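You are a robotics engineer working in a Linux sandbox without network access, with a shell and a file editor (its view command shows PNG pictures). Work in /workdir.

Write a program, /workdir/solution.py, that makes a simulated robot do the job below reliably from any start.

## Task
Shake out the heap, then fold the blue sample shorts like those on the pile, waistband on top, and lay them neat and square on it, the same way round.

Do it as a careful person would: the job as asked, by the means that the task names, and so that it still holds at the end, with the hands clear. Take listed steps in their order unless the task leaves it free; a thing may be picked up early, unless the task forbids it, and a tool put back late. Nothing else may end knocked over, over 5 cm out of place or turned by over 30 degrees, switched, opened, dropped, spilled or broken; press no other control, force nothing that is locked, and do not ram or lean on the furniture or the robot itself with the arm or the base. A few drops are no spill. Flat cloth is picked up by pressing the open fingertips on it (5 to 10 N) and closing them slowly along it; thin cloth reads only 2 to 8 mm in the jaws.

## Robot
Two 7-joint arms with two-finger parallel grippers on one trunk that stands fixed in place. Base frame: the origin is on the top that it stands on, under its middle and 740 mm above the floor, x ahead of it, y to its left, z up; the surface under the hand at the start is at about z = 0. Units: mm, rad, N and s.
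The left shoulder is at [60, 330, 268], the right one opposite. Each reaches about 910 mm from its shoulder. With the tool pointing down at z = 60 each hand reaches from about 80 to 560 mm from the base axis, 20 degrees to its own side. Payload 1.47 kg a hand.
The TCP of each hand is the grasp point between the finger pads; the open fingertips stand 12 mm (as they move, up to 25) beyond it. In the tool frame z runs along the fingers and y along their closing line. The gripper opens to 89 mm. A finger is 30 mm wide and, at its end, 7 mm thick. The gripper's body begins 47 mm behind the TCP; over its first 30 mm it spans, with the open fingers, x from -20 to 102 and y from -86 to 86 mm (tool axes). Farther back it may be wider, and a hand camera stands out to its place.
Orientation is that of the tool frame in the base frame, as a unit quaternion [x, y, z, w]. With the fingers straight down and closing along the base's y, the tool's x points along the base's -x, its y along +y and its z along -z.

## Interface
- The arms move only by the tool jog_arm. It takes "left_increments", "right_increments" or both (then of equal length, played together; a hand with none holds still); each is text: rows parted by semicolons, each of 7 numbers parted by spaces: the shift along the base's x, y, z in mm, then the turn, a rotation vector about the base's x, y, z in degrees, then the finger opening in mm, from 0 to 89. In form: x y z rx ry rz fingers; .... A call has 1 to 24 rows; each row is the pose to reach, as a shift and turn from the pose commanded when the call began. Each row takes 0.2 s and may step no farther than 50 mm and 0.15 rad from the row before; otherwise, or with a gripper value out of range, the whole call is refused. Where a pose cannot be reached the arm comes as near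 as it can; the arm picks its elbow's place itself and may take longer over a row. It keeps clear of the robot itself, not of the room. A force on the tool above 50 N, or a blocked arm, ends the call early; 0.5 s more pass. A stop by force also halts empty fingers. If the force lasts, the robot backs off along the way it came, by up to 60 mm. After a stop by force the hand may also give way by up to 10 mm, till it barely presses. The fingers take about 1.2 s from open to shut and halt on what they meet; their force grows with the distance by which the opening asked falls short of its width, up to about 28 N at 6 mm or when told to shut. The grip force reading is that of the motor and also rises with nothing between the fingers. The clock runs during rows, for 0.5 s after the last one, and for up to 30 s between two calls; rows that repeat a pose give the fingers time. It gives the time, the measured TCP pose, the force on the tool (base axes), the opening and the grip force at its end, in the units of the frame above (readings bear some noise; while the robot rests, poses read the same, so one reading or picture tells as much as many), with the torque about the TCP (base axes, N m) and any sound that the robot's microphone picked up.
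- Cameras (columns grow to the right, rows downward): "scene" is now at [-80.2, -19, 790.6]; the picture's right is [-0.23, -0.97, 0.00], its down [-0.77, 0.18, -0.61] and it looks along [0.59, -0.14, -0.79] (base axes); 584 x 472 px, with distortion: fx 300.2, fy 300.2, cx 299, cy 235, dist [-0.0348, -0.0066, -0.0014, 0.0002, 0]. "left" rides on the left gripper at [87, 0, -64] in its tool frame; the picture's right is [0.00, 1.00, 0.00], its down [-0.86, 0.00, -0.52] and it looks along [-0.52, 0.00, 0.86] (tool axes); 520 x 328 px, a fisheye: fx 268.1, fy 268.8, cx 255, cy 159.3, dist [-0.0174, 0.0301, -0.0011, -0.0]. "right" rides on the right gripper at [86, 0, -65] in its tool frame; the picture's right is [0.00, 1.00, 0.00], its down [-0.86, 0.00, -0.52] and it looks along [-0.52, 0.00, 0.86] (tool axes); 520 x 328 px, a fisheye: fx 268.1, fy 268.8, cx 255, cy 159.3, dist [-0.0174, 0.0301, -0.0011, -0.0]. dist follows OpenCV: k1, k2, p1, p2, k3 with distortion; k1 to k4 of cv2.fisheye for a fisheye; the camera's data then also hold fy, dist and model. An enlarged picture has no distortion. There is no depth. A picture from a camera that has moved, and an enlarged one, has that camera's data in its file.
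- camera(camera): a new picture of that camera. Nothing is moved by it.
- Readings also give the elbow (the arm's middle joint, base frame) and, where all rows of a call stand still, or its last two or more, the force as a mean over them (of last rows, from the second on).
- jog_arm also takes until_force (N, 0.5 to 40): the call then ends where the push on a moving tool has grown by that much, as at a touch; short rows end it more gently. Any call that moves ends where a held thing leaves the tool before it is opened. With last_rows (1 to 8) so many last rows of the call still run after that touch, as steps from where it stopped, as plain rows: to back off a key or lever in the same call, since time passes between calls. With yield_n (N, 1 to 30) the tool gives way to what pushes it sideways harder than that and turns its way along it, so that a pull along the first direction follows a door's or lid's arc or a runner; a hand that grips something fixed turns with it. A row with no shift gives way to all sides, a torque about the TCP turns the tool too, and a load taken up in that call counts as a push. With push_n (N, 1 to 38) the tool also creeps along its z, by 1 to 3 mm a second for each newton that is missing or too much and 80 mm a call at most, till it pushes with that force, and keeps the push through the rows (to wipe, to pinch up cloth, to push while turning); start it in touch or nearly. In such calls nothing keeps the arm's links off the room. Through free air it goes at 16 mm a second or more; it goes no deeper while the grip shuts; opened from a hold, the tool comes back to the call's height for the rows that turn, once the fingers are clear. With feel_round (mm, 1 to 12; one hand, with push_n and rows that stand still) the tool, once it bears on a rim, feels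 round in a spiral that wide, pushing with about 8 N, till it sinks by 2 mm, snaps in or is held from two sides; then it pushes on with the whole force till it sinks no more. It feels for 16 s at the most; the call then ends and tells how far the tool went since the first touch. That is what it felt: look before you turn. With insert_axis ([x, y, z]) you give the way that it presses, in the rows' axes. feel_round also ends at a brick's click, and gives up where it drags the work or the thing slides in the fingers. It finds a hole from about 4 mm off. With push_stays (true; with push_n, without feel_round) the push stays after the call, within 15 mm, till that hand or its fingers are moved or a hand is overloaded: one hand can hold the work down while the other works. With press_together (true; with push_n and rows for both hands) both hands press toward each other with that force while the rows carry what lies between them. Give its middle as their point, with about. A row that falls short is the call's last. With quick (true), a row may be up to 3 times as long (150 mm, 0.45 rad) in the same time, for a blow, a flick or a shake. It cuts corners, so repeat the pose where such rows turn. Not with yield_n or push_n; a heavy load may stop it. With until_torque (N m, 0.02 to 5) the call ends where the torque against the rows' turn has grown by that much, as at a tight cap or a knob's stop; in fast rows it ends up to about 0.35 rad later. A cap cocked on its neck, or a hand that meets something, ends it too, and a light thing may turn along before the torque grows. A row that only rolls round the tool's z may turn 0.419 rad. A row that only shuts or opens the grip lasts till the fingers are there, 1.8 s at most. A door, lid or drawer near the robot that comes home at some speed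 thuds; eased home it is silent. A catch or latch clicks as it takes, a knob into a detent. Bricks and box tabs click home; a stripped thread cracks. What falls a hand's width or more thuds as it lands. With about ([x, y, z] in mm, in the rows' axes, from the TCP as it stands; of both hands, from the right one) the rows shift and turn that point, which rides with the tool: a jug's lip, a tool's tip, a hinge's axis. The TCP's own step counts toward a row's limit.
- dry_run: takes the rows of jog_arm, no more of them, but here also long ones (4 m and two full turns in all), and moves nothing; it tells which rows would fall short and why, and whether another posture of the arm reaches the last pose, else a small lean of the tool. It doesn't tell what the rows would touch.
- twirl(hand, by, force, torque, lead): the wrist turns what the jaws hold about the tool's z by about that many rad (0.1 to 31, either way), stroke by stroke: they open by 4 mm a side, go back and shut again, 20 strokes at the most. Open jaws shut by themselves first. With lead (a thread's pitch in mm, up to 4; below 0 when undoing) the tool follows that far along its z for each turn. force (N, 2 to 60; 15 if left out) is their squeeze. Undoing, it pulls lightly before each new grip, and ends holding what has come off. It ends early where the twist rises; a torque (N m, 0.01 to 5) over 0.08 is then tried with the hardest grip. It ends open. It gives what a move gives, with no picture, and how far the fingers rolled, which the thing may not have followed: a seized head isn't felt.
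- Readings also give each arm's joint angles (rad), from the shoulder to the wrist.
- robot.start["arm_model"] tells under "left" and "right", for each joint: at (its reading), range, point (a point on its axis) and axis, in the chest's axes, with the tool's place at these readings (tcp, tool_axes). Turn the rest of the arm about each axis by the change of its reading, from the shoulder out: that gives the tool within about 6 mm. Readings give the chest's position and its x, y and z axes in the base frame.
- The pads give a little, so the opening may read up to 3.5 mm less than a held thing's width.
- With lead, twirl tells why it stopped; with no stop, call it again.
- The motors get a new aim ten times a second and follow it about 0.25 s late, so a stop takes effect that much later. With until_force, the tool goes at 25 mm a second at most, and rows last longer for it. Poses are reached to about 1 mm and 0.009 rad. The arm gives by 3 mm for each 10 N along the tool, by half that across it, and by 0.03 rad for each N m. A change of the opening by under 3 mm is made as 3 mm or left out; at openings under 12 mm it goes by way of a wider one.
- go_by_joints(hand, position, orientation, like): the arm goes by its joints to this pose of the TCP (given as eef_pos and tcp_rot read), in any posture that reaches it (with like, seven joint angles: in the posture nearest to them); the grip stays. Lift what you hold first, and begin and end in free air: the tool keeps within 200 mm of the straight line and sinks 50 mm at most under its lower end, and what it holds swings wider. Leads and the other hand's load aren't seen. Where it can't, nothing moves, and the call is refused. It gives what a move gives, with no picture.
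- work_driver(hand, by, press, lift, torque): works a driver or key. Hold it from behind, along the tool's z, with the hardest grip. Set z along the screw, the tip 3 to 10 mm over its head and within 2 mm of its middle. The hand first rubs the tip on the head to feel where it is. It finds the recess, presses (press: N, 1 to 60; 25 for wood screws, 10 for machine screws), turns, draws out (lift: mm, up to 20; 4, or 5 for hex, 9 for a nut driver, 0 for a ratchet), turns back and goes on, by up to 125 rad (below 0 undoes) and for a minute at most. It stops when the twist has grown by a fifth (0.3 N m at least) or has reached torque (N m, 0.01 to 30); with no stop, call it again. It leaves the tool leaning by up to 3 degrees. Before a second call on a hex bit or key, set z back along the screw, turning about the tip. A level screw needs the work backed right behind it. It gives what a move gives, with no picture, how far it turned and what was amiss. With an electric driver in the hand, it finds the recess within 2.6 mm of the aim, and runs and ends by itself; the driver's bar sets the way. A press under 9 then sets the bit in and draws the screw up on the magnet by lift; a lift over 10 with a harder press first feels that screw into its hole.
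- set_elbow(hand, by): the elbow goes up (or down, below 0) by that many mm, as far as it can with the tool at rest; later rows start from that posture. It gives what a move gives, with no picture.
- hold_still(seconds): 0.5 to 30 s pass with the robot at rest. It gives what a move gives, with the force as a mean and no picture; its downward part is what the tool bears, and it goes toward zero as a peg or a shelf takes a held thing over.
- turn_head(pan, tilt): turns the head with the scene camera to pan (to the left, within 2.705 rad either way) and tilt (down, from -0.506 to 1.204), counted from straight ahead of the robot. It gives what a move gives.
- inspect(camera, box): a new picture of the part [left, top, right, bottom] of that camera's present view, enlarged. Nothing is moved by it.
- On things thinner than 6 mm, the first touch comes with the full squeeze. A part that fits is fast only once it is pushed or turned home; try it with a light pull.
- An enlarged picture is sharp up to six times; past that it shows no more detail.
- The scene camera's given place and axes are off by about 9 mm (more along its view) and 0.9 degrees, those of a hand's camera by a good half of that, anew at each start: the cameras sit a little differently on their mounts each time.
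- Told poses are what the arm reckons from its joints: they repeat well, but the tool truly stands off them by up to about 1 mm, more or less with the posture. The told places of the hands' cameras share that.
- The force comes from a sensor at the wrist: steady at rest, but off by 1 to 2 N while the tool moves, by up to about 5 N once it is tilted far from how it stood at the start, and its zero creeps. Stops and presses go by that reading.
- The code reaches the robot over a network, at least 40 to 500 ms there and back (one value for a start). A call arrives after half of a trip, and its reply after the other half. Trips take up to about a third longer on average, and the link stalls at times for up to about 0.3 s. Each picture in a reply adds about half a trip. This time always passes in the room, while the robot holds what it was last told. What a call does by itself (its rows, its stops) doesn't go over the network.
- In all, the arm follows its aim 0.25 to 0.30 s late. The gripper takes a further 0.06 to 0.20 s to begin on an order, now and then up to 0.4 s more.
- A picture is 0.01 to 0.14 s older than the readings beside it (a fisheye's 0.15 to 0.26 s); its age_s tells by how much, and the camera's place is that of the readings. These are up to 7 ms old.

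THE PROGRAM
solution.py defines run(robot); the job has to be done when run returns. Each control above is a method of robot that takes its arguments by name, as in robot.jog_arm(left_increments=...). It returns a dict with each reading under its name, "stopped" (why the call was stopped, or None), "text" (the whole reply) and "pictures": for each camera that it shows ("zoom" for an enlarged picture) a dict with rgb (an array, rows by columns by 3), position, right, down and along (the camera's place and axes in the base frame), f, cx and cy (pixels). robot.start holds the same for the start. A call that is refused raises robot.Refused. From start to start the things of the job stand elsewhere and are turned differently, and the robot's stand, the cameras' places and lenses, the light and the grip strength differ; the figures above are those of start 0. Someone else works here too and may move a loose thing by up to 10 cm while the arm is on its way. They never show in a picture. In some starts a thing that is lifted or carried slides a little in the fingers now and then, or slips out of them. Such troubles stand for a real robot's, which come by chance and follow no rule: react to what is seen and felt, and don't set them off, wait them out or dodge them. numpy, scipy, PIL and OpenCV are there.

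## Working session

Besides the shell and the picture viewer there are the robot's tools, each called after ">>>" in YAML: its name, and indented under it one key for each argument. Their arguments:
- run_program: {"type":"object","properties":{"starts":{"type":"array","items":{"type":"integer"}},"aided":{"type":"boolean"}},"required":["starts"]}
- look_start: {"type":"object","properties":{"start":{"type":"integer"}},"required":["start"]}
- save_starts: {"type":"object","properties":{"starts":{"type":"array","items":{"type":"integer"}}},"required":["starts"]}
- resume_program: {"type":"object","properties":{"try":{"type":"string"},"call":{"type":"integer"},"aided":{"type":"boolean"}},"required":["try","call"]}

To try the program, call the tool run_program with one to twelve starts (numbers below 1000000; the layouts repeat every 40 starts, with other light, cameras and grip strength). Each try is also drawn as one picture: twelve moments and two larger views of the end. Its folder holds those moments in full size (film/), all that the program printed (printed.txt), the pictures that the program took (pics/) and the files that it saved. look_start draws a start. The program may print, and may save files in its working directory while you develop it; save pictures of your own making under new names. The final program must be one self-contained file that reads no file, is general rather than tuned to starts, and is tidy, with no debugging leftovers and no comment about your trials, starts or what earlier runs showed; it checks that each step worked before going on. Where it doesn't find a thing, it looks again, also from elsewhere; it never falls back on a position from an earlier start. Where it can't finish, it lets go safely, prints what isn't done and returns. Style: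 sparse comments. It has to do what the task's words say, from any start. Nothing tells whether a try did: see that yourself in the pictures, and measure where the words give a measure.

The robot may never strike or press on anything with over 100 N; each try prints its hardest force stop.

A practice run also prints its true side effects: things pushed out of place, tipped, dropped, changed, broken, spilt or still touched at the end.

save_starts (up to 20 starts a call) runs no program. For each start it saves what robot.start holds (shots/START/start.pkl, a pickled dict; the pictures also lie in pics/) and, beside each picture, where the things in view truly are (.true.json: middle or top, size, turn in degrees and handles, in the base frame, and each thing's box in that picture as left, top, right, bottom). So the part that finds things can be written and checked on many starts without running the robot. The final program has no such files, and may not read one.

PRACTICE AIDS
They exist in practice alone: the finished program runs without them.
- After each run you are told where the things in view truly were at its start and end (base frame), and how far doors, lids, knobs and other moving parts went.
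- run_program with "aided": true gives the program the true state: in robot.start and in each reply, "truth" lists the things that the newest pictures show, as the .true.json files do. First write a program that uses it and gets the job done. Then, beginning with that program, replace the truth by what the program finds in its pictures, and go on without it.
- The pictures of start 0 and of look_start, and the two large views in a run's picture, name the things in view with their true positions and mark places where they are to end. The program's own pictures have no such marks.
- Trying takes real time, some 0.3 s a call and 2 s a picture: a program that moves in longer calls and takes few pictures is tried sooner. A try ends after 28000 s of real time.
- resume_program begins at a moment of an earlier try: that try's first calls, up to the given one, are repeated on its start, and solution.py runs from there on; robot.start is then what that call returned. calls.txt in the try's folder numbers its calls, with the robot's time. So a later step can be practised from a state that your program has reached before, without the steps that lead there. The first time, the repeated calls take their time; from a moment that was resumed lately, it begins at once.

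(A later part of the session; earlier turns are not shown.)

```bash
cd /workdir; cat src/c_motion.py src/d_room.py src/e_job.py
```

```text
# ---------------------------------------------------------------- moving

UPPER_ARM, FOREARM, TOOL, WRIST_OFFSET = 297.7, 351.2, 247., 76.
WRIST_RANGE = (215., 615.)
WALL_CLEARANCE = 120.
EXTRA_LEANS = np.arange(-60, 96, 1.5)
PARKED = {'left': np.array([450., 420., 380.]), 'right': np.array([640., -440., 380.])}
OPEN = 89


def tool_rotation(face, lean):
    """Fingers down with the hand camera toward face, then tipped by the level vector lean (degrees)."""
    upright = Rot.from_matrix(np.column_stack([way(face), way(face - 90), -UP]))
    return Rot.from_rotvec(np.cross(lean, UP), degrees=True) * upright


def arm_shape(hand, p, leans):
    """Shoulder-to-wrist distance and place of the raised elbow, for each lean."""
    def units(v):
        return v / (np.linalg.norm(v, axis=-1, keepdims=True) + 1e-9)

    tilt = np.radians(np.linalg.norm(leans, axis=-1, keepdims=True))
    pointing = np.sin(tilt) * units(leans) - np.cos(tilt) * UP
    flange = p - TOOL * pointing - SHOULDER[hand]
    wrist = flange - WRIST_OFFSET * units(np.cross(pointing, np.cross(UP, flange)))
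    length = np.linalg.norm(wrist, axis=-1, keepdims=True)
    bend = np.clip((UPPER_ARM ** 2 + length ** 2 - FOREARM ** 2) / (2 * UPPER_ARM * length), -1, 1)
    rise = np.arcsin(wrist[..., 2:] / length) + np.arccos(bend)
    elbow = np.cos(rise) * units(wrist * [1, 1, 0]) + np.sin(rise) * UP
    return length[..., 0], SHOULDER[hand] + UPPER_ARM * elbow


class Arms:
    """Both hands, moved through waypoints (position, face, lean, opening); None keeps a value."""

    def __init__(self, robot):
        self.robot, self.last, self.table = robot, robot.start, None
        self.opening = {hand: OPEN for hand in HANDS}

    def position(self, hand):
        return np.array(self.last[hand + '_eef_pos'], float)

    def rotation(self, hand):
        return Rot.from_quat(self.last[hand + '_tcp_rot'])

    def force(self, hand):
        return np.array(self.last[hand + '_contact_force'], float)

    def width(self, hand):
        return self.last[hand + '_width']

    def stance(self, hand):
        x, _, z = self.rotation(hand).as_matrix().T
        lean = unit(at(z, 0)) * np.degrees(np.arccos(np.clip(-z[2], -1, 1)))
        return heading(Rot.from_rotvec(np.cross(UP, lean), degrees=True).apply(x)), lean

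    def leans(self, hand, p, lean=0., along=None):
        """Leans round the wished one, and by how many mm each overstretches the arm or nears the wall."""
        leans = lean + EXTRA_LEANS[:, None] * way(bearing(hand, p) if along is None else along)
        length, elbow = arm_shape(hand, p, leans)
        excess = np.abs(length - np.clip(length, *WRIST_RANGE))
        if self.table:
            excess += np.maximum(0, self.table.local(elbow)[:, 1] - self.table.wall + WALL_CLEARANCE)
        return leans, excess

    def fit_lean(self, hand, p, lean=0., along=None):
        leans, excess = self.leans(hand, p, lean, along)
        return leans[np.argmin(excess + 0.01 * np.abs(EXTRA_LEANS))]

    def strain(self, hand, p):
        """The lean in degrees that a place needs, with a surcharge next to the robot's own parts."""
        crowding = sum(max(0, room - gap(p, part)) for part, room in
                       ((SHOULDER[hand], 200), (SHOULDER[OTHER[hand]], 260), ((0, 0), 170)))
        return crowding + np.min(5 * self.leans(hand, p)[1] + np.abs(EXTRA_LEANS))

    def jog(self, paths, **options):
        """Plays rows (position, rotation, opening); False if the arms did not get through them."""
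        for first in range(0, len(next(iter(paths.values()))), 24):
            rows = {}
            for hand, path in paths.items():
                origin, back = self.position(hand), self.rotation(hand).inv()
                part = path[first:first + 24]
                rows[hand + '_increments'] = ';'.join(
                    ' '.join(f'{v:.2f}' for v in (*(p - origin), *(q * back).as_rotvec(degrees=True), w))
                    for p, q, w in part)
                self.opening[hand] = part[-1][2]
            self.last = self.robot.jog_arm(**rows, **options)
            log_jog(self, {h: path[first:first + 24][-1] for h, path in paths.items()})  # DEV
            if self.last['stopped'] or 'out of reach' in self.last['text']:
                return False
        return True

    def move(self, routes, step=45, hold=0, **options):
        """Moves the hands together, each through its list of waypoints, by step mm a row."""
        quick = step > 48
        now = {h: (self.position(h), *self.stance(h), self.opening[h]) for h in routes}
        paths = {h: [(now[h][0], self.rotation(h), now[h][3])] for h in routes}
        for leg in zip(*routes.values()):
            goal = {}
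            for h, waypoint in zip(routes, leg):
                p, face, lean, w = (old if new is None else new for old, new in zip(now[h], waypoint))
                out = bearing(h, now[h][0])
                now[h] = (now[h][0], out + wrap(now[h][1] - out), *now[h][2:])
                out += wrap(bearing(h, p) - out)
                goal[h] = (np.array(p, float), out + wrap(face - out), self.fit_lean(h, p, lean), w)
            count = 1 + int(max(np.linalg.norm(goal[h][0] - now[h][0]) for h in routes) / step - 0.01)
            for t in np.arange(1, count + 1) / count:
                steps = {}
                for h in routes:
                    p, face, lean = (a + (b - a) * t for a, b in zip(now[h][:3], goal[h][:3]))
                    turned = tool_rotation(face, self.fit_lean(h, p, lean))
                    steps[h] = p - paths[h][-1][0], (turned * paths[h][-1][1].inv()).as_rotvec()
                parts = 1 + int(max(np.linalg.norm(turn) for _, turn in steps.values()) / (0.4 if quick else 0.135))
                for h, (shift, turn) in steps.items():
                    p, q, _ = paths[h][-1]
                    paths[h] += [(p + shift * u, Rot.from_rotvec(turn * u) * q, goal[h][3])
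                                 for u in np.arange(1, parts + 1) / parts]
            now = goal
        if quick:
            options['quick'] = True
        return self.jog({h: path[1:] + path[-1:] * hold for h, path in paths.items()}, **options)

    def set_opening(self, hands, opening):
        self.jog({h: [(self.position(h), self.rotation(h), opening)] for h in hands})

    def unwind(self, hand, p):
        """Goes by the joints to an upright pose with the elbow on top and the wrist mid-range."""
        out = bearing(hand, p)
        swing = np.radians(out) * (1 if hand == 'right' else -1)
        self.last = self.robot.go_by_joints(
            hand=hand, position=[float(v) for v in p], like=[swing, 0, 0, 1.7, 0, 1.2, 0],
            orientation=[float(v) for v in tool_rotation(out, np.zeros(3)).as_quat()])

    def park(self, hands=HANDS):
        self.move({h: [(at(self.position(h), max(190, self.position(h)[2])), None, None, None),
                       (PARKED[h], bearing(h, PARKED[h]), 0, OPEN)] for h in hands}, step=120, hold=1)

    def nearest_face(self, hand, face):
        now = self.stance(hand)[0]
        out = bearing(hand, self.position(hand))
        face = now + wrap(face - now, 180)
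        return face if abs(wrap(face - out)) < 150 else face + 180

    def pinch(self, spots, opening=55, floor=0.):
        """Presses each hand's fingertips on its spot (position, heading of the ridge) and closes them."""
        routes = {}
        for hand, (p, ridge) in spots.items():
            face = bearing(hand, p) + wrap(ridge - bearing(hand, p), 180)
            lean = self.fit_lean(hand, at(p, floor + 34), along=face)
            routes[hand] = [(at(p, floor + z), face, lean, opening) for z in (150, 70, 34)]
        self.move({hand: route[:2] for hand, route in routes.items()}, step=120, hold=1)
        if not self.move({hand: route[2:] for hand, route in routes.items()}, step=20):
            raise Retry('a hand did not get to the cloth')
        widths = [opening] * 4 + list(np.linspace(opening, 0, 7)[1:]) + [0, 0]
        self.jog({h: [(self.position(h), self.rotation(h), w) for w in widths] for h in spots}, push_n=7)
        self.check_hold(spots)

    def check_hold(self, hands):
        if any(self.width(hand) < 0.6 for hand in hands):
            raise Retry('the cloth is not in the fingers')

    def carry(self, routes, **options):
        done = self.move(routes, **options)
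        self.check_hold(routes)
        return done

    def shake(self, hands, across):
        swings = [(-45, -80), (45, 0), (-45, -80), (45, 0), (0, -80), (0, 0), (0, 0), (0, 0)]
        self.jog({h: [(self.position(h) + x * across + z * UP, self.rotation(h), 0) for x, z in swings]
                  for h in hands}, quick=True)
        self.check_hold(hands)

    def stretch(self, span):
        """Draws the hands apart to the span, or till the cloth is taut; returns the span left."""
        line = self.position('left') - self.position('right')
        extra = (span - np.linalg.norm(line)) / 2 * unit(line)
        self.carry({h: [(self.position(h) + side * extra, None, None, 0)] for h, side in SIDES},
                   step=10, until_force=5)
        return gap(self.position('left'), self.position('right'))

    def let_go(self, hands):
        self.set_opening(hands, 50)
        self.park(hands)


# ---------------------------------------------------------------- choosing places

class Room:
    """Where on the table there is space, and how hard each hand has to lean to get there."""
    STEP = 40

    def __init__(self, arms, bare):
        self.arms, self.efforts = arms, {}
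        xy = arms.table.local(MAP_XY)
        top = (xy > 0).all(-1) & (xy[..., 1] < arms.table.wall)
        for centre, radius in ((SHOULDER['left'], 85), (SHOULDER['right'], 85), (np.array([30, 0]), 85)):
            top &= np.linalg.norm(MAP_XY - centre[:2], axis=-1) > radius
        self.top, self.bare = depth_map(top), depth_map(top & bare)

    def effort(self, hand, z, points):
        if (hand, z) not in self.efforts:
            stride = int(self.STEP / CELL)
            grid = MAP_XY[::stride, ::stride]
            self.efforts[hand, z] = np.array([[self.arms.strain(hand, at(p, z)) for p in row] for row in grid])
        return lookup(self.efforts[hand, z], points, self.STEP)

    def cost(self, origins, yaw, cloth=(), picks=(), holds=()):
        def spots(xy):
            return origins + Frame((0, 0), yaw).world(xy[:2])[:2]

        total = np.zeros(origins.shape[:-1])
        for xy in cloth:
            total += np.maximum(0, 10 - lookup(self.top, spots(xy))) ** 2 / 100
            total += np.clip(10 - lookup(self.bare, spots(xy)), 0, 60) / 6
        for hand, *xy in picks:
            total += np.maximum(0, 45 - lookup(self.bare, spots(xy))) ** 2 / 10
            total += self.effort(hand, 20, spots(xy)) ** 2 / 10
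        for hand, *xy, z in holds:
            total += self.effort(hand, z, spots(xy)) ** 2 / 150
        return total

    def arrange(self, options):
        """Picks among (tag, yaw, surcharge, needs) the cheapest, and its frame.

        needs lists, in that frame, points of lying cloth, (hand, x, y) to be pinched afterwards
        and (hand, x, y, z) that the hands pass through."""
        origins = np.stack(np.mgrid[130:800:15, -500:300:15], -1).astype(float)
        best = (np.inf,)
        for tag, yaw, surcharge, needs in options:
            total = self.cost(origins, yaw, **needs) + surcharge
            if total.min() < best[0]:
                best = total.min(), tag, Frame(origins.reshape(-1, 2)[np.argmin(total)], yaw)
        log('arrange', round(best[0]), best[1], best[2].origin, best[2].yaw)  # DEV
        return best[1:]


# ---------------------------------------------------------------- the job

INSET = 22          # how far inside a corner the fingers close
LOW = 32            # height of the hands when they put cloth down


class Job:
    def __init__(self, robot):
        self.robot, self.arms = robot, Arms(robot)

    def get_ready(self):
        arms = self.arms
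        arms.unwind('left', (450, 300, 300))
        start, rotation = arms.position('right'), arms.rotation('right')
        clear = np.array([600., -400., 330.])
        arms.jog({'right': [(start + (clear - start) * t, rotation, OPEN) for t in (1 / 3, 2 / 3, 1, 1)]}, quick=True)
        arms.unwind('right', clear)
        self.eye = Eye(self.robot)
        for spots in (((560, 20, 190), (560, -330, 190)), ((430, 250, 170), (430, -150, 220)), PARKED.values()):
            arms.move({h: [(p, bearing(h, p), 0, OPEN)] for h, p in zip(HANDS, spots)}, step=120, hold=2)
            for hand in HANDS:
                self.eye.sight_fingers(arms.position(hand), arms.rotation(hand), arms.width(hand))
        self.eye.calibrate()
        log('fix', np.degrees(self.eye.fix[:3]) * 10, self.eye.fix[3:], len(self.eye.sightings))  # DEV
        self.survey()

    def survey(self):
        cam = self.eye.whole()
        blue, green, red = colours(cam, self.eye.tint)
        bare = largest(from_above(cam, green | blue, 0))
        self.arms.table = self.arms.table or Table(bare)
        self.room = Room(self.arms, bare)
        self.pile, misfit = fit_folded(largest(from_above(cam, red, 34)))
        log('table', self.arms.table.origin, self.arms.table.yaw, self.arms.table.wall, 'pile', self.pile.origin, self.pile.yaw, misfit)  # DEV

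    def look(self, z=5):
        """The blue cloth seen from above, taken as lying at height z."""
        table = self.arms.table
        spots = [table.point(x, y) for x in (-40, 560) for y in (-40, 480)] + [(130, -300, 0), (130, 200, 0)]
        self.cam = self.eye.close_up(np.array(spots))
        blue = from_above(self.cam, colours(self.cam, self.eye.tint)[0], z)
        mask = largest(blue & (self.room.top > -60))
        if mask.sum() * CELL ** 2 < 8000:
            raise Retry('the shorts are not in view')
        return mask

    def trail(self, hand):
        """Shakes the cloth out from one hand and lays it down; returns the way it was drawn."""
        arms = self.arms
        needs = dict(cloth=[(x, y) for x in (0, 150, 300) for y in (-70, 70)],
                     picks=[(OTHER[hand], x, 0) for x in (30, 150)],
                     holds=[(hand, 0, 0, 600), (hand, 390, 0, 130)])
        own_side = 90 if hand == 'left' else -90
        _, place = self.room.arrange([(None, own_side + turn, abs(turn) / 5, needs) for turn in range(-50, 51, 10)])
        face = bearing(hand, place.origin)
        arms.carry({hand: [(at(arms.position(hand), 250), None, None, 0), (place.point(0, 0, 600), face, 0, 0)]}, step=90)
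        arms.shake([hand], place.y)
        arms.carry({hand: [(place.point(20, 0, 500), None, None, 0), (place.point(390, 0, 130), None, 0, 0)]}, step=60)
        return place

    def take_tip(self, hand, place):
        mask = self.look(8)
        tip, way_in = corner_toward(mask, -place.x)
        snap(self.cam, 'tip', mask, [tip, tip + INSET * way_in])  # DEV
        self.arms.pinch({hand: (tip + INSET * way_in, heading(way_in))})

    def shake_out(self):
        """Takes the cloth by its lowest point twice over, which leaves a hem in each hand."""
        arms = self.arms
        mask = self.look(45)
        middle = MAP_XY.reshape(-1, 2)[np.argmax(depth_map(mask))]
        snap(self.cam, 'heap', mask, [middle], z=45)  # DEV
        face = bearing('right', middle)
        arms.move({'right': [(at(middle, 190), face, 0, 50), (at(middle, 55), face, 0, 50)]}, step=100, hold=1)
        arms.set_opening(['right'], 0)
        if arms.width('right') < 1:
            arms.pinch({'right': (middle, face)})
        place = self.trail('right')
        arms.carry({'right': [(place.point(430, 0, 60), None, None, 0)]})
        arms.let_go(['right'])
        self.take_tip('left', place)
        self.take_tip('right', self.trail('left'))

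    def hang(self, place, sign, length, span, full_span):
        """Lifts the cloth with both hands above where its lower edge is to land, taut and shaken."""
        arms = self.arms
        routes = {}
        for hand, side in SIDES:
            p = arms.position(hand)
            routes[hand] = [(at(p, p[2] + 120), None, None, 0),
                            (place.point(-sign * length, side * span / 2, length + 110), arms.nearest_face(hand, place.yaw), 0, 0)]
        arms.carry(routes, step=80, hold=1)
        span = arms.stretch(full_span) - 6
        arms.carry({h: [(place.point(-sign * length, side * span / 2, length + 110), None, None, 0)] for h, side in SIDES})
        arms.shake(HANDS, place.x)
        return span

    def lay(self, place, sign, length, span, last_span):
        """Draws the hanging cloth onto the table; the hands end on the frame's y axis."""
        arms = self.arms
        routes = {}
        for hand, side in SIDES:
            face = arms.nearest_face(hand, place.yaw)
            routes[hand] = [(place.point(-sign * (length + 25), side * span / 2, length + 30), face, 0, 0),
                            (place.point(-sign * length / 2, side * span / 2, length / 2), face, 0, 0),
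                            (place.point(0, side * last_span / 2, LOW), face + 35 * side * sign, 0, 0)]
        arms.carry(routes, step=55)

    def lay_by_hems(self):
        length = 350
        options = []
        for sign in (1, -1):
            needs = dict(cloth=[(-sign * x, y) for x in (80, 220) for y in (-150, 0, 150)],
                         picks=[(h, -sign * x, 130 * side) for h, side in SIDES for x in (290, 350)],
                         holds=[(h, x, y * side, z) for h, side in SIDES
                                for x, y, z in ((-sign * length, 230, 460), (0, 170, 20))])
            options += [(sign, yaw, (yaw / 20) ** 2, needs) for yaw in range(-50, 51, 10)]
        sign, place = self.room.arrange(options)
        span = min(420, gap(self.arms.position('left'), self.arms.position('right')))
        span = self.hang(place, sign, length, span, 465)
        self.lay(place, sign, length, span, min(span, 340))
        self.arms.let_go(HANDS)
        return place, sign


def run(robot):
    job = Job(robot)
    job.get_ready()
    job.shake_out()
    place, sign = job.lay_by_hems()
    mask = job.look()
    tips = [corner_toward(mask, unit(-sign * place.x + 0.7 * side * place.y))[0] for h, side in SIDES]
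    snap(job.cam, 'hems', mask, tips)
```

View /workdir/start0/pics/000_scene.png

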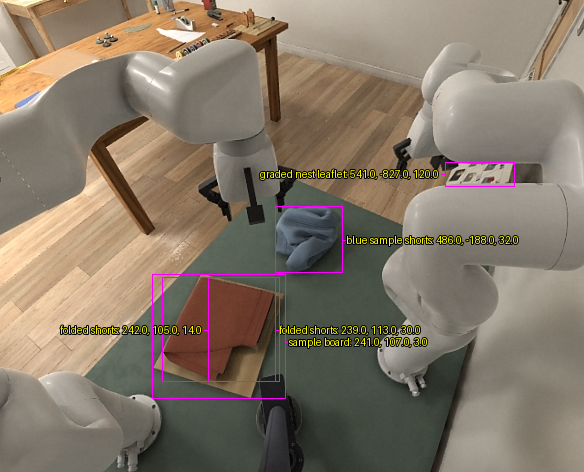

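```bash
cd /workdir; ls runs; ls runs/013_start0 runs/013_start0/film; cat tmp/mo.py tmp/off.py tmp/lay.py; python3 tmp/lay.py; nproc; cat start0/pics/000_scene.true.json 2>/dev/null | head -100
```

```text
002_start1
004_start3
005_start0
005_start1
005_start2
006_start0
007_start0
008_start0
009_start1
009_start2
010_start0
011_start0
012_start0
012_start1
012_start11
012_start13
012_start2
012_start22
012_start27
012_start29
012_start3
012_start32
012_start35
012_start39
013_start0
013_start1
013_start13
013_start22
013_start3
013_start39
runs/013_start0:
calls.txt
film
film.png
log.txt
pics
printed.txt
solution.py
v01_heap.jpg
v01_heap.pkl
v02_tip.jpg
v02_tip.pkl
v03_tip.jpg
v03_tip.pkl
v04_hems.jpg
v04_hems.pkl

runs/013_start0/film:
00_0s.png
01_9s.png
02_16s.png
03_16s.png
04_24s.png
05_35s.png
06_41s.png
07_55s.png
08_64s.png
09_69s.png
10_81s.png
11_81s.png
import sys, cv2, numpy as np
# usage: mo.py cols height files...
c=int(sys.argv[1]); H=int(sys.argv[2]); ims=[]
for f in sys.argv[3:]:
    im=cv2.imread(f); im=cv2.resize(im,(int(im.shape[1]*H/im.shape[0]),H),interpolation=cv2.INTER_CUBIC if H>im.shape[0] else cv2.INTER_AREA)
    cv2.putText(im,f.split('/')[-1][:-4],(3,16),0,0.55,(0,255,255),1); ims.append(im)
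rows=[np.hstack(ims[i:i+c]) for i in range(0,len(ims),c)]
W=max(r.shape[1] for r in rows)
cv2.imwrite('/workdir/tmp/a.jpg',np.vstack([np.pad(r,((0,0),(0,W-r.shape[1]),(0,0))) for r in rows]),[1,90])
import sys,glob,json,os,pickle
src=''.join(open('/workdir/src/'+f).read() for f in ('a_geom.py','dev.py','b_vision.py','c_motion.py','d_room.py','e_job.py'))
exec(src)
def log(*a): print(*a)
def load(p):
    c={k:(np.array(v) if isinstance(v,list) else v) for k,v in json.load(open(p[:-4]+'.json')).items()}; c['rgb']=cv2.imread(p)[:,:,::-1]; return c
def loadv(p):
    c=pickle.load(open(p,'rb')); c['rgb']=cv2.imdecode(c['rgb'],1); return c
def calib(s,use=(0,1,3,4,5)):
    fs=sorted(glob.glob(f'/workdir/runs/012_start{s}/pics/*zoom.png')); lg=json.load(open(f'/workdir/runs/012_start{s}/log.json')); S=[]
    for i,(f,(h,p,q,w)) in enumerate(zip(fs,lg)):
        if i not in use: continue
        c=load(f); p=np.array(p); R=Rot.from_quat(q); o=finger_offset(c,p,R,w)
        if o is not None: S.append((c,p+R.apply([0,0,6]),project(c,p+R.apply([0,0,6]))+o))
    return mount_error(S)
def fake(s):
    class R: start=None
    j=Job(R); sc=remounted(load(sorted(glob.glob(f'/workdir/runs/012_start{s}/pics/*scene.png'))[-1]),calib(s))
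    class E:
        tint=table_colour(sc)
        whole=staticmethod(lambda:sc)
    j.eye=E; j.survey(); j.sc=sc; return j
import sys; sys.path.insert(0,'/workdir/tmp')
from geo import *
B_={2,3,4,6,7,10,13,15,22,26,32,35,36}
def lay(s):
    t=json.load(open(f'/workdir/shots/{s}/pics/000_scene.true.json'))['things']
    for c in ('left','right'): t+=json.load(open(f'/workdir/shots/{s}/pics/000_{c}.true.json'))['things']
    bd=[x for x in t if x['name']=='sample board']; pl=[x for x in t if x['name']=='folded shorts' and x['centre'][2]>25]
    hp=[x for x in t if 'blue' in x['name']]
    K,ang=((575,-395),90) if s in B_ else ((853,-121),135) if s in (1,5,9) else ((782,-122),135) if s==29 else ((817,-157),135)
    return K,ang,bd[0] if bd else None,pl[0] if pl else None,hp[0] if hp else None
if __name__=='__main__':
    for s in range(40):
        K,ang,bd,pl,hp=lay(s); a=np.radians(ang); e1=np.array([np.cos(a),np.sin(a)]); e2=np.array([-e1[1],e1[0]])
        f=lambda p:(int((np.array(p[:2])-K)@e1),int((np.array(p[:2])-K)@e2))
        print(s,ang,'board',bd and (bd['centre'][:2],f(bd['centre']),(bd['yaw']-ang+90)%180-90,bd['size']),'pile',pl and (pl['yaw'],pl['size']),'heap',hp and (f(hp['centre']),hp['top_z']))
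0 135 board ([241.0, 107.0], (593, 220), 17.0, [280.0, 260.0, 6.0]) pile (153.0, [259.0, 230.0, 16.0]) heap ((212, 255), 105.0)
1 135 board ([236.0, 139.0], (620, 252), 14.0, [280.0, 260.0, 6.0]) pile (150.0, [259.0, 230.0, 16.0]) heap ((216, 248), 89.0)
2 90 board None pile None heap ((227, 258), 89.0)
3 90 board ([301.0, 149.0], (544, 274), -9.0, [280.0, 260.0, 6.0]) pile (82.0, [259.0, 230.0, 16.0]) heap ((217, 264), 105.0)
4 90 board None pile (74.0, [259.0, 230.0, 16.0]) heap ((231, 250), 105.0)
5 135 board ([290.0, 90.0], (547, 248), 10.0, [280.0, 260.0, 6.0]) pile (146.0, [259.0, 230.0, 16.0]) heap ((224, 243), 105.0)
6 90 board None pile (100.0, [259.0, 230.0, 16.0]) heap ((227, 258), 89.0)
7 90 board None pile (66.0, [259.0, 230.0, 16.0]) heap ((231, 251), 105.0)
8 135 board ([214.0, 160.0], (650, 202), -1.0, [280.0, 260.0, 6.0]) pile (135.0, [259.0, 230.0, 16.0]) heap ((216, 248), 89.0)
9 135 board ([253.0, 113.0], (589, 258), -20.0, [280.0, 260.0, 6.0]) pile (116.0, [259.0, 230.0, 16.0]) heap ((225, 242), 105.0)
10 90 board None pile (67.0, [259.0, 230.0, 16.0]) heap ((217, 264), 105.0)
11 135 board ([217.0, 151.0], (642, 206), 23.0, [280.0, 260.0, 6.0]) pile (159.0, [259.0, 230.0, 16.0]) heap ((221, 249), 89.0)
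12 135 board ([197.0, 108.0], (625, 251), -2.0, [280.0, 260.0, 6.0]) pile (134.0, [259.0, 230.0, 16.0]) heap ((225, 242), 105.0)
13 90 board ([319.0, 271.0], (666, 256), -19.0, [280.0, 260.0, 6.0]) pile (73.0, [259.0, 230.0, 16.0]) heap ((221, 256), 89.0)
14 135 board None pile (140.0, [259.0, 230.0, 16.0]) heap ((225, 242), 105.0)
15 90 board ([330.0, 193.0], (588, 245), 17.0, [280.0, 260.0, 6.0]) pile (108.0, [259.0, 230.0, 16.0]) heap ((231, 250), 105.0)
16 135 board ([211.0, 132.0], (632, 224), 21.0, [280.0, 260.0, 6.0]) pile (157.0, [259.0, 230.0, 16.0]) heap ((225, 242), 105.0)
17 135 board ([228.0, 171.0], (648, 184), -1.0, [280.0, 260.0, 6.0]) pile (135.0, [259.0, 230.0, 16.0]) heap ((212, 255), 105.0)
18 135 board ([275.0, 127.0], (584, 182), -8.0, [280.0, 260.0, 6.0]) pile (128.0, [259.0, 230.0, 16.0]) heap ((225, 242), 105.0)
19 135 board ([303.0, 93.0], (540, 186), -7.0, [280.0, 260.0, 6.0]) pile (129.0, [259.0, 230.0, 16.0]) heap ((216, 247), 89.0)
20 135 board ([221.0, 133.0], (626, 216), -19.0, [280.0, 260.0, 6.0]) pile (117.0, [259.0, 230.0, 16.0]) heap ((216, 247), 89.0)
21 135 board ([260.0, 108.0], (581, 206), 6.0, [280.0, 260.0, 6.0]) pile (142.0, [259.0, 230.0, 16.0]) heap ((221, 249), 89.0)
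22 90 board ([313.0, 142.0], (537, 262), 14.0, [280.0, 260.0, 6.0]) pile (105.0, [259.0, 230.0, 16.0]) heap ((231, 250), 105.0)
23 135 board None pile (138.0, [259.0, 230.0, 16.0]) heap ((221, 249), 89.0)
24 135 board ([252.0, 124.0], (598, 200), -13.0, [280.0, 260.0, 6.0]) pile (123.0, [259.0, 230.0, 16.0]) heap ((221, 249), 89.0)
25 135 board ([217.0, 168.0], (654, 194), -4.0, [280.0, 260.0, 6.0]) pile (132.0, [259.0, 230.0, 16.0]) heap ((220, 250), 89.0)
26 90 board None pile None heap ((227, 258), 89.0)
27 135 board ([177.0, 133.0], (657, 247), 8.0, [280.0, 260.0, 6.0]) pile (144.0, [259.0, 230.0, 16.0]) heap ((220, 250), 89.0)
28 135 board ([269.0, 93.0], (564, 210), 1.0, [280.0, 260.0, 6.0]) pile (138.0, [259.0, 230.0, 16.0]) heap ((221, 249), 89.0)
29 135 board ([215.0, 74.0], (539, 262), 6.0, [280.0, 260.0, 6.0]) pile (142.0, [259.0, 230.0, 16.0]) heap ((212, 255), 105.0)
30 135 board ([295.0, 141.0], (579, 158), -2.0, [280.0, 260.0, 6.0]) pile (134.0, [259.0, 230.0, 16.0]) heap ((212, 255), 105.0)
31 135 board ([305.0, 117.0], (555, 168), 5.0, [280.0, 260.0, 6.0]) pile (142.0, [259.0, 230.0, 16.0]) heap ((212, 254), 105.0)
32 90 board ([316.0, 198.0], (593, 259), -24.0, [280.0, 260.0, 6.0]) pile (67.0, [259.0, 230.0, 16.0]) heap ((231, 250), 105.0)
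33 135 board ([206.0, 121.0], (628, 235), 0.0, [280.0, 260.0, 6.0]) pile (136.0, [259.0, 230.0, 16.0]) heap ((216, 248), 89.0)
34 135 board ([186.0, 107.0], (632, 259), -1.0, [280.0, 260.0, 6.0]) pile (135.0, [259.0, 230.0, 16.0]) heap ((216, 247), 89.0)
35 90 board ([309.0, 155.0], (550, 266), 2.0, [280.0, 260.0, 6.0]) pile (93.0, [259.0, 230.0, 16.0]) heap ((231, 250), 105.0)
36 90 board ([304.0, 215.0], (610, 271), -15.0, [280.0, 260.0, 6.0]) pile (76.0, [259.0, 230.0, 16.0]) heap ((221, 256), 89.0)
37 135 board ([200.0, 106.0], (622, 250), 3.0, [280.0, 260.0, 6.0]) pile (139.0, [259.0, 230.0, 16.0]) heap ((212, 255), 105.0)
38 135 board ([289.0, 114.0], (564, 181), 8.0, [280.0, 260.0, 6.0]) pile (144.0, [259.0, 230.0, 16.0]) heap ((221, 249), 89.0)
39 135 board ([301.0, 77.0], (530, 199), -5.0, [280.0, 260.0, 6.0]) pile (131.0, [259.0, 230.0, 16.0]) heap ((221, 249), 89.0)
2
```

```bash
cd /workdir; python3 tmp/mo.py 4 400 runs/013_start0/v0*.jpg runs/013_start1/v0*.jpg runs/013_start13/v0*.jpg  runs/013_start22/v0*.jpg; ls runs/013_*/v*.jpg; cat runs/013_start0/log.txt | cut -c1-220
```

```text
runs/013_start0/v01_heap.jpg
runs/013_start0/v02_tip.jpg
runs/013_start0/v03_tip.jpg
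runs/013_start0/v04_hems.jpg
runs/013_start1/v01_heap.jpg
runs/013_start1/v02_tip.jpg
runs/013_start1/v03_tip.jpg
runs/013_start1/v04_hems.jpg
runs/013_start13/v01_heap.jpg
runs/013_start22/v01_heap.jpg
runs/013_start22/v02_tip.jpg
runs/013_start22/v03_tip.jpg
runs/013_start3/v01_heap.jpg
runs/013_start39/v01_heap.jpg
runs/013_start39/v02_tip.jpg
runs/013_start39/v03_tip.jpg
runs/013_start39/v04_hems.jpg
r t4.8 [ 600. -400.  330.] err [-0. -0.  0.] face 180 [-0.  0.] F [0. 0. 0.] w 88.9 g 0.0 q -0.4 0.2 0.3 1.4 -0.1 1.5 3.1  3s
l t11.7 [560.  20. 190.] err [-0.  0. -0.] face -31 [0. 0.] F [0. 0. 0.] w 88.9 g 0.0 q 0.4 0.4 0.2 1.6 -0.1 1.1 0.1  11s
r t11.7 [ 560. -330.  190.] err [-0.  0.  0.] face 0 [ 0. -0.] F [0. 0. 0.] w 88.9 g 0.1 q -0.1 0.1 0.1 2.0 -0.0 1.0 0.0  11s
   truth open 0.23 top 105.0 corners [[429, -188, 1], [538, -258, 2], [548, -199, 2], [459, -96, 1]] neck [565.0, -115.0, 4.0]
   truth open 0.23 top 105.0 corners [[429, -188, 1], [538, -258, 2], [548, -199, 2], [459, -96, 1]] neck [565.0, -115.0, 4.0]
l t13.5 [430. 250. 170.] err [-0. -0. -0.] face -12 [ 0. -0.] F [ 0.  0. -0.] w 88.9 g 0.1 q 0.1 -0.2 0.1 2.5 0.0 0.9 -0.0  14s
r t13.5 [ 430. -150.  220.] err [ 0. -0. -0.] face 26 [-0. -0.] F [0. 0. 0.] w 88.9 g 0.1 q 0.1 -0.2 0.3 2.3 0.1 1.1 -0.1  14s
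   truth open 0.23 top 105.0 corners [[429, -188, 1], [538, -258, 2], [548, -199, 2], [459, -96, 1]] neck [565.0, -115.0, 4.0]
   truth open 0.23 top 105.0 corners [[429, -188, 1], [538, -258, 2], [548, -199, 2], [459, -96, 1]] neck [565.0, -115.0, 4.0]
l t15.5 [450. 420. 380.] err [ 0. -0.  0.] face 13 [-0.  0.] F [ 0.  0. -0.] w 88.9 g 0.1 q -0.1 -0.3 -0.1 1.9 -0.0 1.5 0.0  17s
r t15.5 [ 640. -440.  380.] err [1. 0. 0.] face -11 [ 3. -1.] F [-0.  0.  0.] w 88.9 g 0.0 q -0.2 0.4 0.0 1.1 -0.0 1.6 0.0  17s
   truth open 0.23 top 105.0 corners [[429, -188, 1], [538, -258, 2], [548, -199, 2], [459, -96, 1]] neck [565.0, -115.0, 4.0]
   truth open 0.23 top 105.0 corners [[429, -188, 1], [538, -258, 2], [548, -199, 2], [459, -96, 1]] neck [565.0, -115.0, 4.0]
fix [ 3.  4. -2.] [ -1. -11.   2.] 6
table [ 811. -159.    0.] 135.0 789.1311678041874 pile [237. 113.   0.] 151.878392753627 1.332084213239849
   truth open 0.23 top 105.0 corners [[429, -188, 1], [538, -258, 2], [548, -199, 2], [459, -96, 1]] neck [565.0, -115.0, 4.0]
r t18.3 [ 478. -184.   55.] err [-1.  1.  0.] face 19 [-0. -0.] F [-0.  0.  1.] w 49.9 g 0.0 q 0.1 0.2 0.3 2.3 -0.1 0.6 0.1 el-231 27s
r t23.8 [ 477. -183.   56.] err [ 1. -1. -0.] face 19 [-0. -0.] F [-0.  0.  0.] w 3.9 g 4.8 q 0.1 0.2 0.3 2.3 -0.1 0.6 0.1 el-231 62s
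arrange 2 None [400. -65.   0.] -90.0
r t26.5 [400. -65. 600.] err [-1. -0.  0.] face 38 [14. 11.] F [-0.  0. -1.] w 3.9 g 4.6 q 0.2 -0.1 0.4 1.1 0.0 1.8 -0.0 el-171 77s
r t29.8 [399. -65. 600.] err [ 0. -0. -0.] face 38 [14. 11.] F [ 0. -0. -2.] w 3.9 g 4.4 q 0.2 -0.1 0.4 1.1 0.0 1.8 -0.0 el-169 96s
r t32.6 [ 400. -455.  130.] err [-1.  1. -0.] face 38 [-0.  0.] F [-0.  0. -0.] w 3.5 g 4.7 q -0.1 -0.2 -0.2 2.6 -0.1 0.8 -1.0 el-120 112s
r t33.5 [ 400. -495.   60.] err [ 1. -1.  0.] face 38 [-0.  0.] F [-0.  0.  0.] w 3.9 g 4.1 q -0.2 0.0 -0.3 2.6 0.0 0.6 -1.1 el-158 117s
r t35.1 [ 401. -496.   60.] err [0. 0. 0.] face 38 [-0. -0.] F [0. 0. 0.] w 49.5 g 0.1 q -0.2 0.0 -0.3 2.6 0.0 0.5 -1.1 el-158 124s
r t37.0 [ 640. -440.  380.] err [1. 0. 0.] face -11 [ 3. -1.] F [-0.  0. -0.] w 88.5 g 0.1 q -0.1 0.4 -0.2 1.1 0.1 1.6 -0.0 el-239 132s
   truth open 0.27 top 61.0 corners [[338, -377, 2], [415, -347, 1], [479, -315, 15], [367, -345, 48]] neck [502.0, -392.0, 37.0]
l t39.6 [ 455. -294.   70.] err [-1. -0. -0.] face -100 [ -3. -16.] F [ 1.  0. -1.] w 55.0 g 0.1 q 0.7 1.0 0.4 1.0 -0.2 0.9 -0.7 el-596 135s
l t40.6 [ 455. -294.   34.] err [1. 0. 1.] face -100 [ -3. -16.] F [1. 0. 0.] w 55.0 g 0.4 q 0.7 1.1 0.4 1.0 -0.2 0.8 -0.8 el-596 139s
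l t45.4 [ 456. -294.   35.] err [ 1. -5. -5.] face -101 [ -3. -17.] F [-0.  0.  8.] w 12.1 g 25.9 q 0.7 1.1 0.4 1.0 -0.2 0.8 -0.8 el-594 171s
arrange 14 None [ 355. -155.    0.] 60.0
l t48.7 [ 355. -155.  600.] err [-1.  1. -9.] face -58 [ 17. -29.] F [ 1.  0. -2.] w 7.4 g 22.2 q 0.6 0.1 0.4 1.1 -0.1 1.4 0.0 el-593 189s
l t51.6 [ 354. -154.  591.] err [-1.  0.  0.] face -59 [ 17. -29.] F [ 1.  0. -1.] w 7.4 g 21.9 q 0.6 0.1 0.4 1.1 -0.0 1.4 0.0 el-593 207s
l t55.1 [550. 183. 130.] err [ 0. -0.  2.] face -59 [ 0. -0.] F [ 0.  0. -1.] w 7.4 g 21.5 q 0.3 0.2 0.0 2.0 -0.0 0.9 -0.7 el-663 223s
   truth open 0.38 top 132.0 corners [[382, -221, 15], [541, 179, 57], [559, 175, 98], [502, 77, 1]] neck [624.0, 133.0, 15.0]
r t57.3 [ 398. -202.   70.] err [-1.  0.  0.] face 48 [-0. -0.] F [-0.  0. -0.] w 55.0 g 0.1 q 0.2 -0.1 0.1 2.6 0.0 0.6 -0.5 el-170 236s
r t58.3 [ 398. -202.   34.] err [ 1. -0. -0.] face 48 [0. 0.] F [-0.  0.  0.] w 55.0 g 0.1 q 0.2 0.1 0.1 2.6 -0.0 0.4 -0.5 el-199 241s
r t63.6 [ 399. -202.   34.] err [ 2.  1. -7.] face 48 [0. 0.] F [0. 1. 6.] w 3.1 g 27.7 q 0.2 0.1 0.1 2.6 -0.0 0.4 -0.5 el-206 273s
arrange 1 1 [ 685. -125.    0.] 20.0
l t67.0 [286. -51. 460.] err [ 1.  2. -0.] face 20 [-0. -0.] F [ 1. -0. -1.] w 7.0 g 20.4 q 0.6 -0.0 0.5 1.4 0.0 1.8 1.4 el-590 294s
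r t67.0 [ 426. -438.  460.] err [-2. -1. -4.] face 20 [-0. -0.] F [-0.  1. -1.] w 3.1 g 27.4 q -0.1 -0.2 -0.2 1.6 -0.0 1.8 -0.6 el-116 294s
l t68.6 [278. -25. 460.] err [-0. -1. -0.] face 20 [-0. -0.] F [ 1. -2. -1.] w 7.4 g 20.7 q 0.5 -0.1 0.4 1.5 0.1 1.8 1.3 el-586 301s
r t68.6 [ 433. -463.  456.] err [-1. -0. -0.] face 20 [-0.  0.] F [-1.  2. -1.] w 3.1 g 28.2 q -0.1 -0.2 -0.2 1.6 -0.0 1.8 -0.7 el-124 301s
l t69.4 [278. -29. 460.] err [-1. -1. -0.] face 20 [-0. -0.] F [ 2. -2. -1.] w 7.4 g 21.3 q 0.5 -0.1 0.4 1.5 0.0 1.8 1.3 el-586 305s
r t69.4 [ 434. -460.  460.] err [0. 0. 1.] face 20 [-0. -0.] F [-1.  2. -1.] w 3.1 g 27.4 q -0.1 -0.2 -0.2 1.6 -0.0 1.8 -0.7 el-126 305s
l t71.0 [277. -30. 460.] err [-32. -12. -69.] face 19 [-1.  0.] F [-0. -3. -3.] w 7.0 g 21.0 q 0.6 -0.2 0.4 1.8 0.1 1.6 1.4 el-581 317s
r t71.0 [ 435. -460.  461.] err [-29. -12. -69.] face 20 [-1.  0.] F [-0.  2. -1.] w 3.1 g 27.9 q -0.1 -0.3 -0.2 1.9 -0.1 1.6 -0.7 el-98 317s
    ['the right forearm leant on something, up to 28 N', 'stopped in row 4 (right hand): the arm was blocked (forearm on something outside); the commanded pose is now the measured one']
l t74.7 [627.  35.  32.] err [ 4. -1. 10.] face 56 [0. 0.] F [-2.  2. 12.] w 7.4 g 21.6 q 0.4 0.8 0.1 1.4 -0.1 0.9 1.5 el-684 342s
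r t74.7 [ 743. -285.   32.] err [-0. -1.  1.] face -15 [ 0. -0.] F [-0.  0.  0.] w 3.1 g 27.6 q 0.2 1.0 -0.2 1.1 0.2 1.0 0.3 el-354 342s
    ['the right forearm leant on something, up to 35 N']
l t78.5 [631.  34.  42.] err [3. 0. 4.] face 55 [0. 0.] F [ 1.  1. -0.] w 49.9 g 0.0 q 0.4 0.8 0.1 1.4 -0.0 0.9 1.5 el-684 363s
r t78.5 [ 743. -286.   33.] err [ 0.  1. -1.] face -15 [ 0. -0.] F [-0.  0. -0.] w 49.5 g 0.1 q 0.2 1.0 -0.2 1.1 0.2 1.0 0.3 el-354 363s
l t81.2 [450. 420. 380.] err [ -7.   0. -14.] face 13 [-0.  0.] F [ 0.  0. -0.] w 88.9 g 0.0 q 0.0 -0.3 -0.2 1.9 -0.1 1.5 0.1 el-588 375s
r t81.2 [ 640. -440.  380.] err [-0.  0.  1.] face -11 [ 3. -0.] F [-0.  0. -0.] w 88.5 g 0.1 q -0.0 0.4 -0.2 1.1 0.1 1.6 -0.1 el-242 375s
   truth open 0.38 top 53.0 corners [[747, -308, -86], [688, 32, -42], [613, 56, -75], [487, -109, 4]] neck [583.0, 16.0, 2.0]
```

View /workdir/tmp/a.jpg

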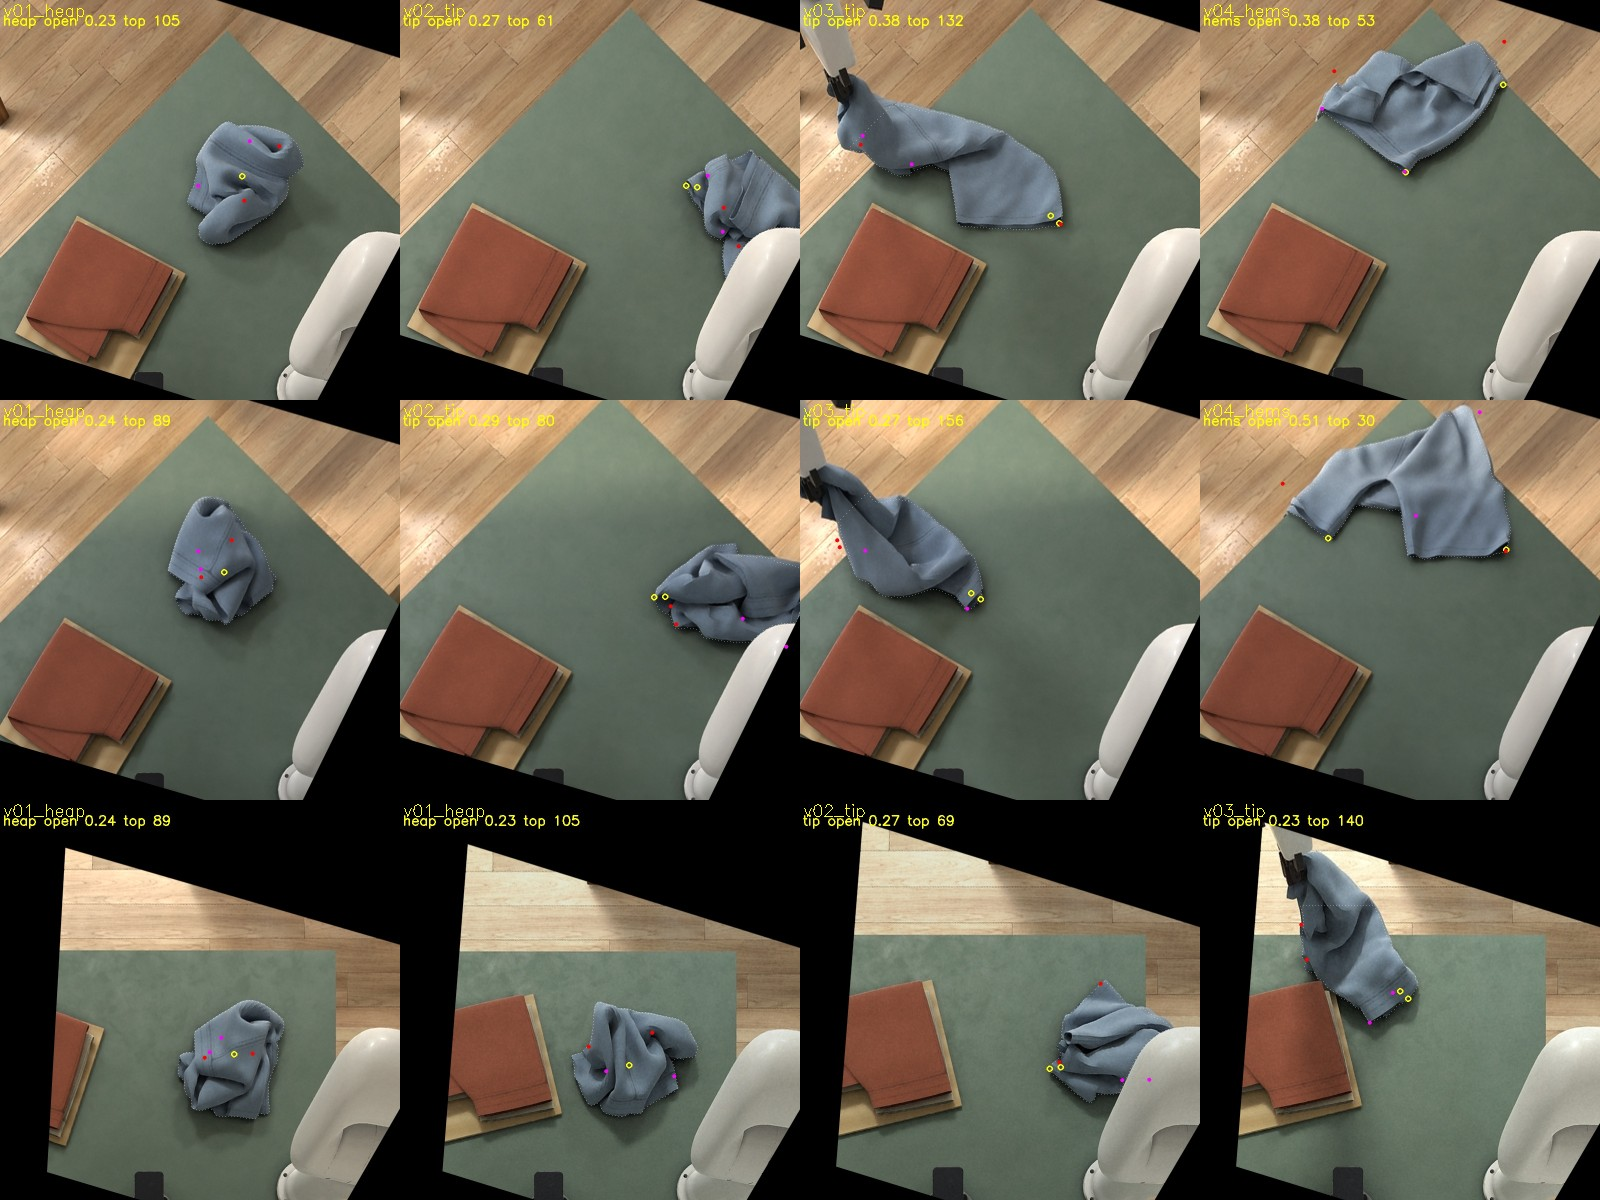

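```bash
cd /workdir; for d in runs/00[5-9]* runs/01[01]*; do echo $d $(ls $d | tr '\n' ' ' | cut -c1-300); tail -3 $d/calls.txt | cut -c1-100; done
```

```text
runs/005_start0 calls.txt film film.png pics printed.txt solution.py
12 27.1 s camera
13 30.6 s jog_arm
14 30.7 s camera
runs/005_start1 calls.txt film film.png pics printed.txt solution.py
12 24.6 s camera
13 28.5 s jog_arm
14 28.5 s camera
runs/005_start2 calls.txt film film.png pics printed.txt solution.py
12 24.7 s camera
13 28.3 s jog_arm
14 28.5 s camera
runs/006_start0 calls.txt film film.png pics printed.txt solution.py
30 49.4 s jog_arm
31 49.4 s camera
32 49.5 s inspect
runs/007_start0 calls.txt film film.png pics printed.txt solution.py
40 67.7 s turn_head
41 67.7 s camera
42 67.8 s inspect
runs/008_start0 calls.txt film film.png pics printed.txt solution.py
63 123.8 s turn_head
64 123.9 s camera
65 124.0 s inspect
runs/009_start1 calls.txt film film.png pics printed.txt solution.py
23 49.2 s jog_arm
24 51.3 s jog_arm
25 53.4 s jog_arm
runs/009_start2 calls.txt film film.png pics printed.txt solution.py
23 48.0 s jog_arm
24 51.4 s jog_arm
25 53.4 s jog_arm
runs/010_start0 calls.txt film film.png pics printed.txt solution.py
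59 106.5 s turn_head
60 106.5 s camera
61 106.6 s inspect
runs/011_start0 calls.txt film film.png pics printed.txt solution.py
80 140.3 s turn_head
81 140.3 s camera
82 140.4 s inspect
```

```bash
cd /workdir; ls runs/007_start0/pics runs/008_start0/pics runs/010_start0/pics runs/011_start0/pics | tr '\n' ' '; python3 tmp/mo.py 4 380 $(ls runs/006_start0/pics/*zoom.png | tail -1) $(ls runs/007_start0/pics/*zoom.png | tail -1) $(ls runs/008_start0/pics/*zoom.png | tail -3) $(ls runs/010_start0/pics/*zoom.png | tail -1) $(ls runs/011_start0/pics/*zoom.png | tail -2)
```

```text
runs/007_start0/pics: 042_zoom.json 042_zoom.png 054_scene.json 054_scene.png 055_zoom.json 055_zoom.png  runs/008_start0/pics: 057_zoom.json 057_zoom.png 065_scene.json 065_scene.png 070_scene.json 070_scene.png 071_zoom.json 071_zoom.png 073_scene.json 073_scene.png 074_zoom.json 074_zoom.png 085_scene.json 085_scene.png 086_zoom.json 086_zoom.png  runs/010_start0/pics: 058_zoom.json 058_zoom.png 069_scene.json 069_scene.png 070_zoom.json 070_zoom.png 073_scene.json 073_scene.png 074_zoom.json 074_zoom.png 082_scene.json 082_scene.png 083_zoom.json 083_zoom.png  runs/011_start0/pics: 084_zoom.json 084_zoom.png 085_scene.json 085_scene.png 096_scene.json 096_scene.png 097_zoom.json 097_zoom.png 099_scene.json 099_scene.png 100_zoom.json 100_zoom.png 107_scene.json 107_scene.png 108_zoom.json 108_zoom.png 
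```

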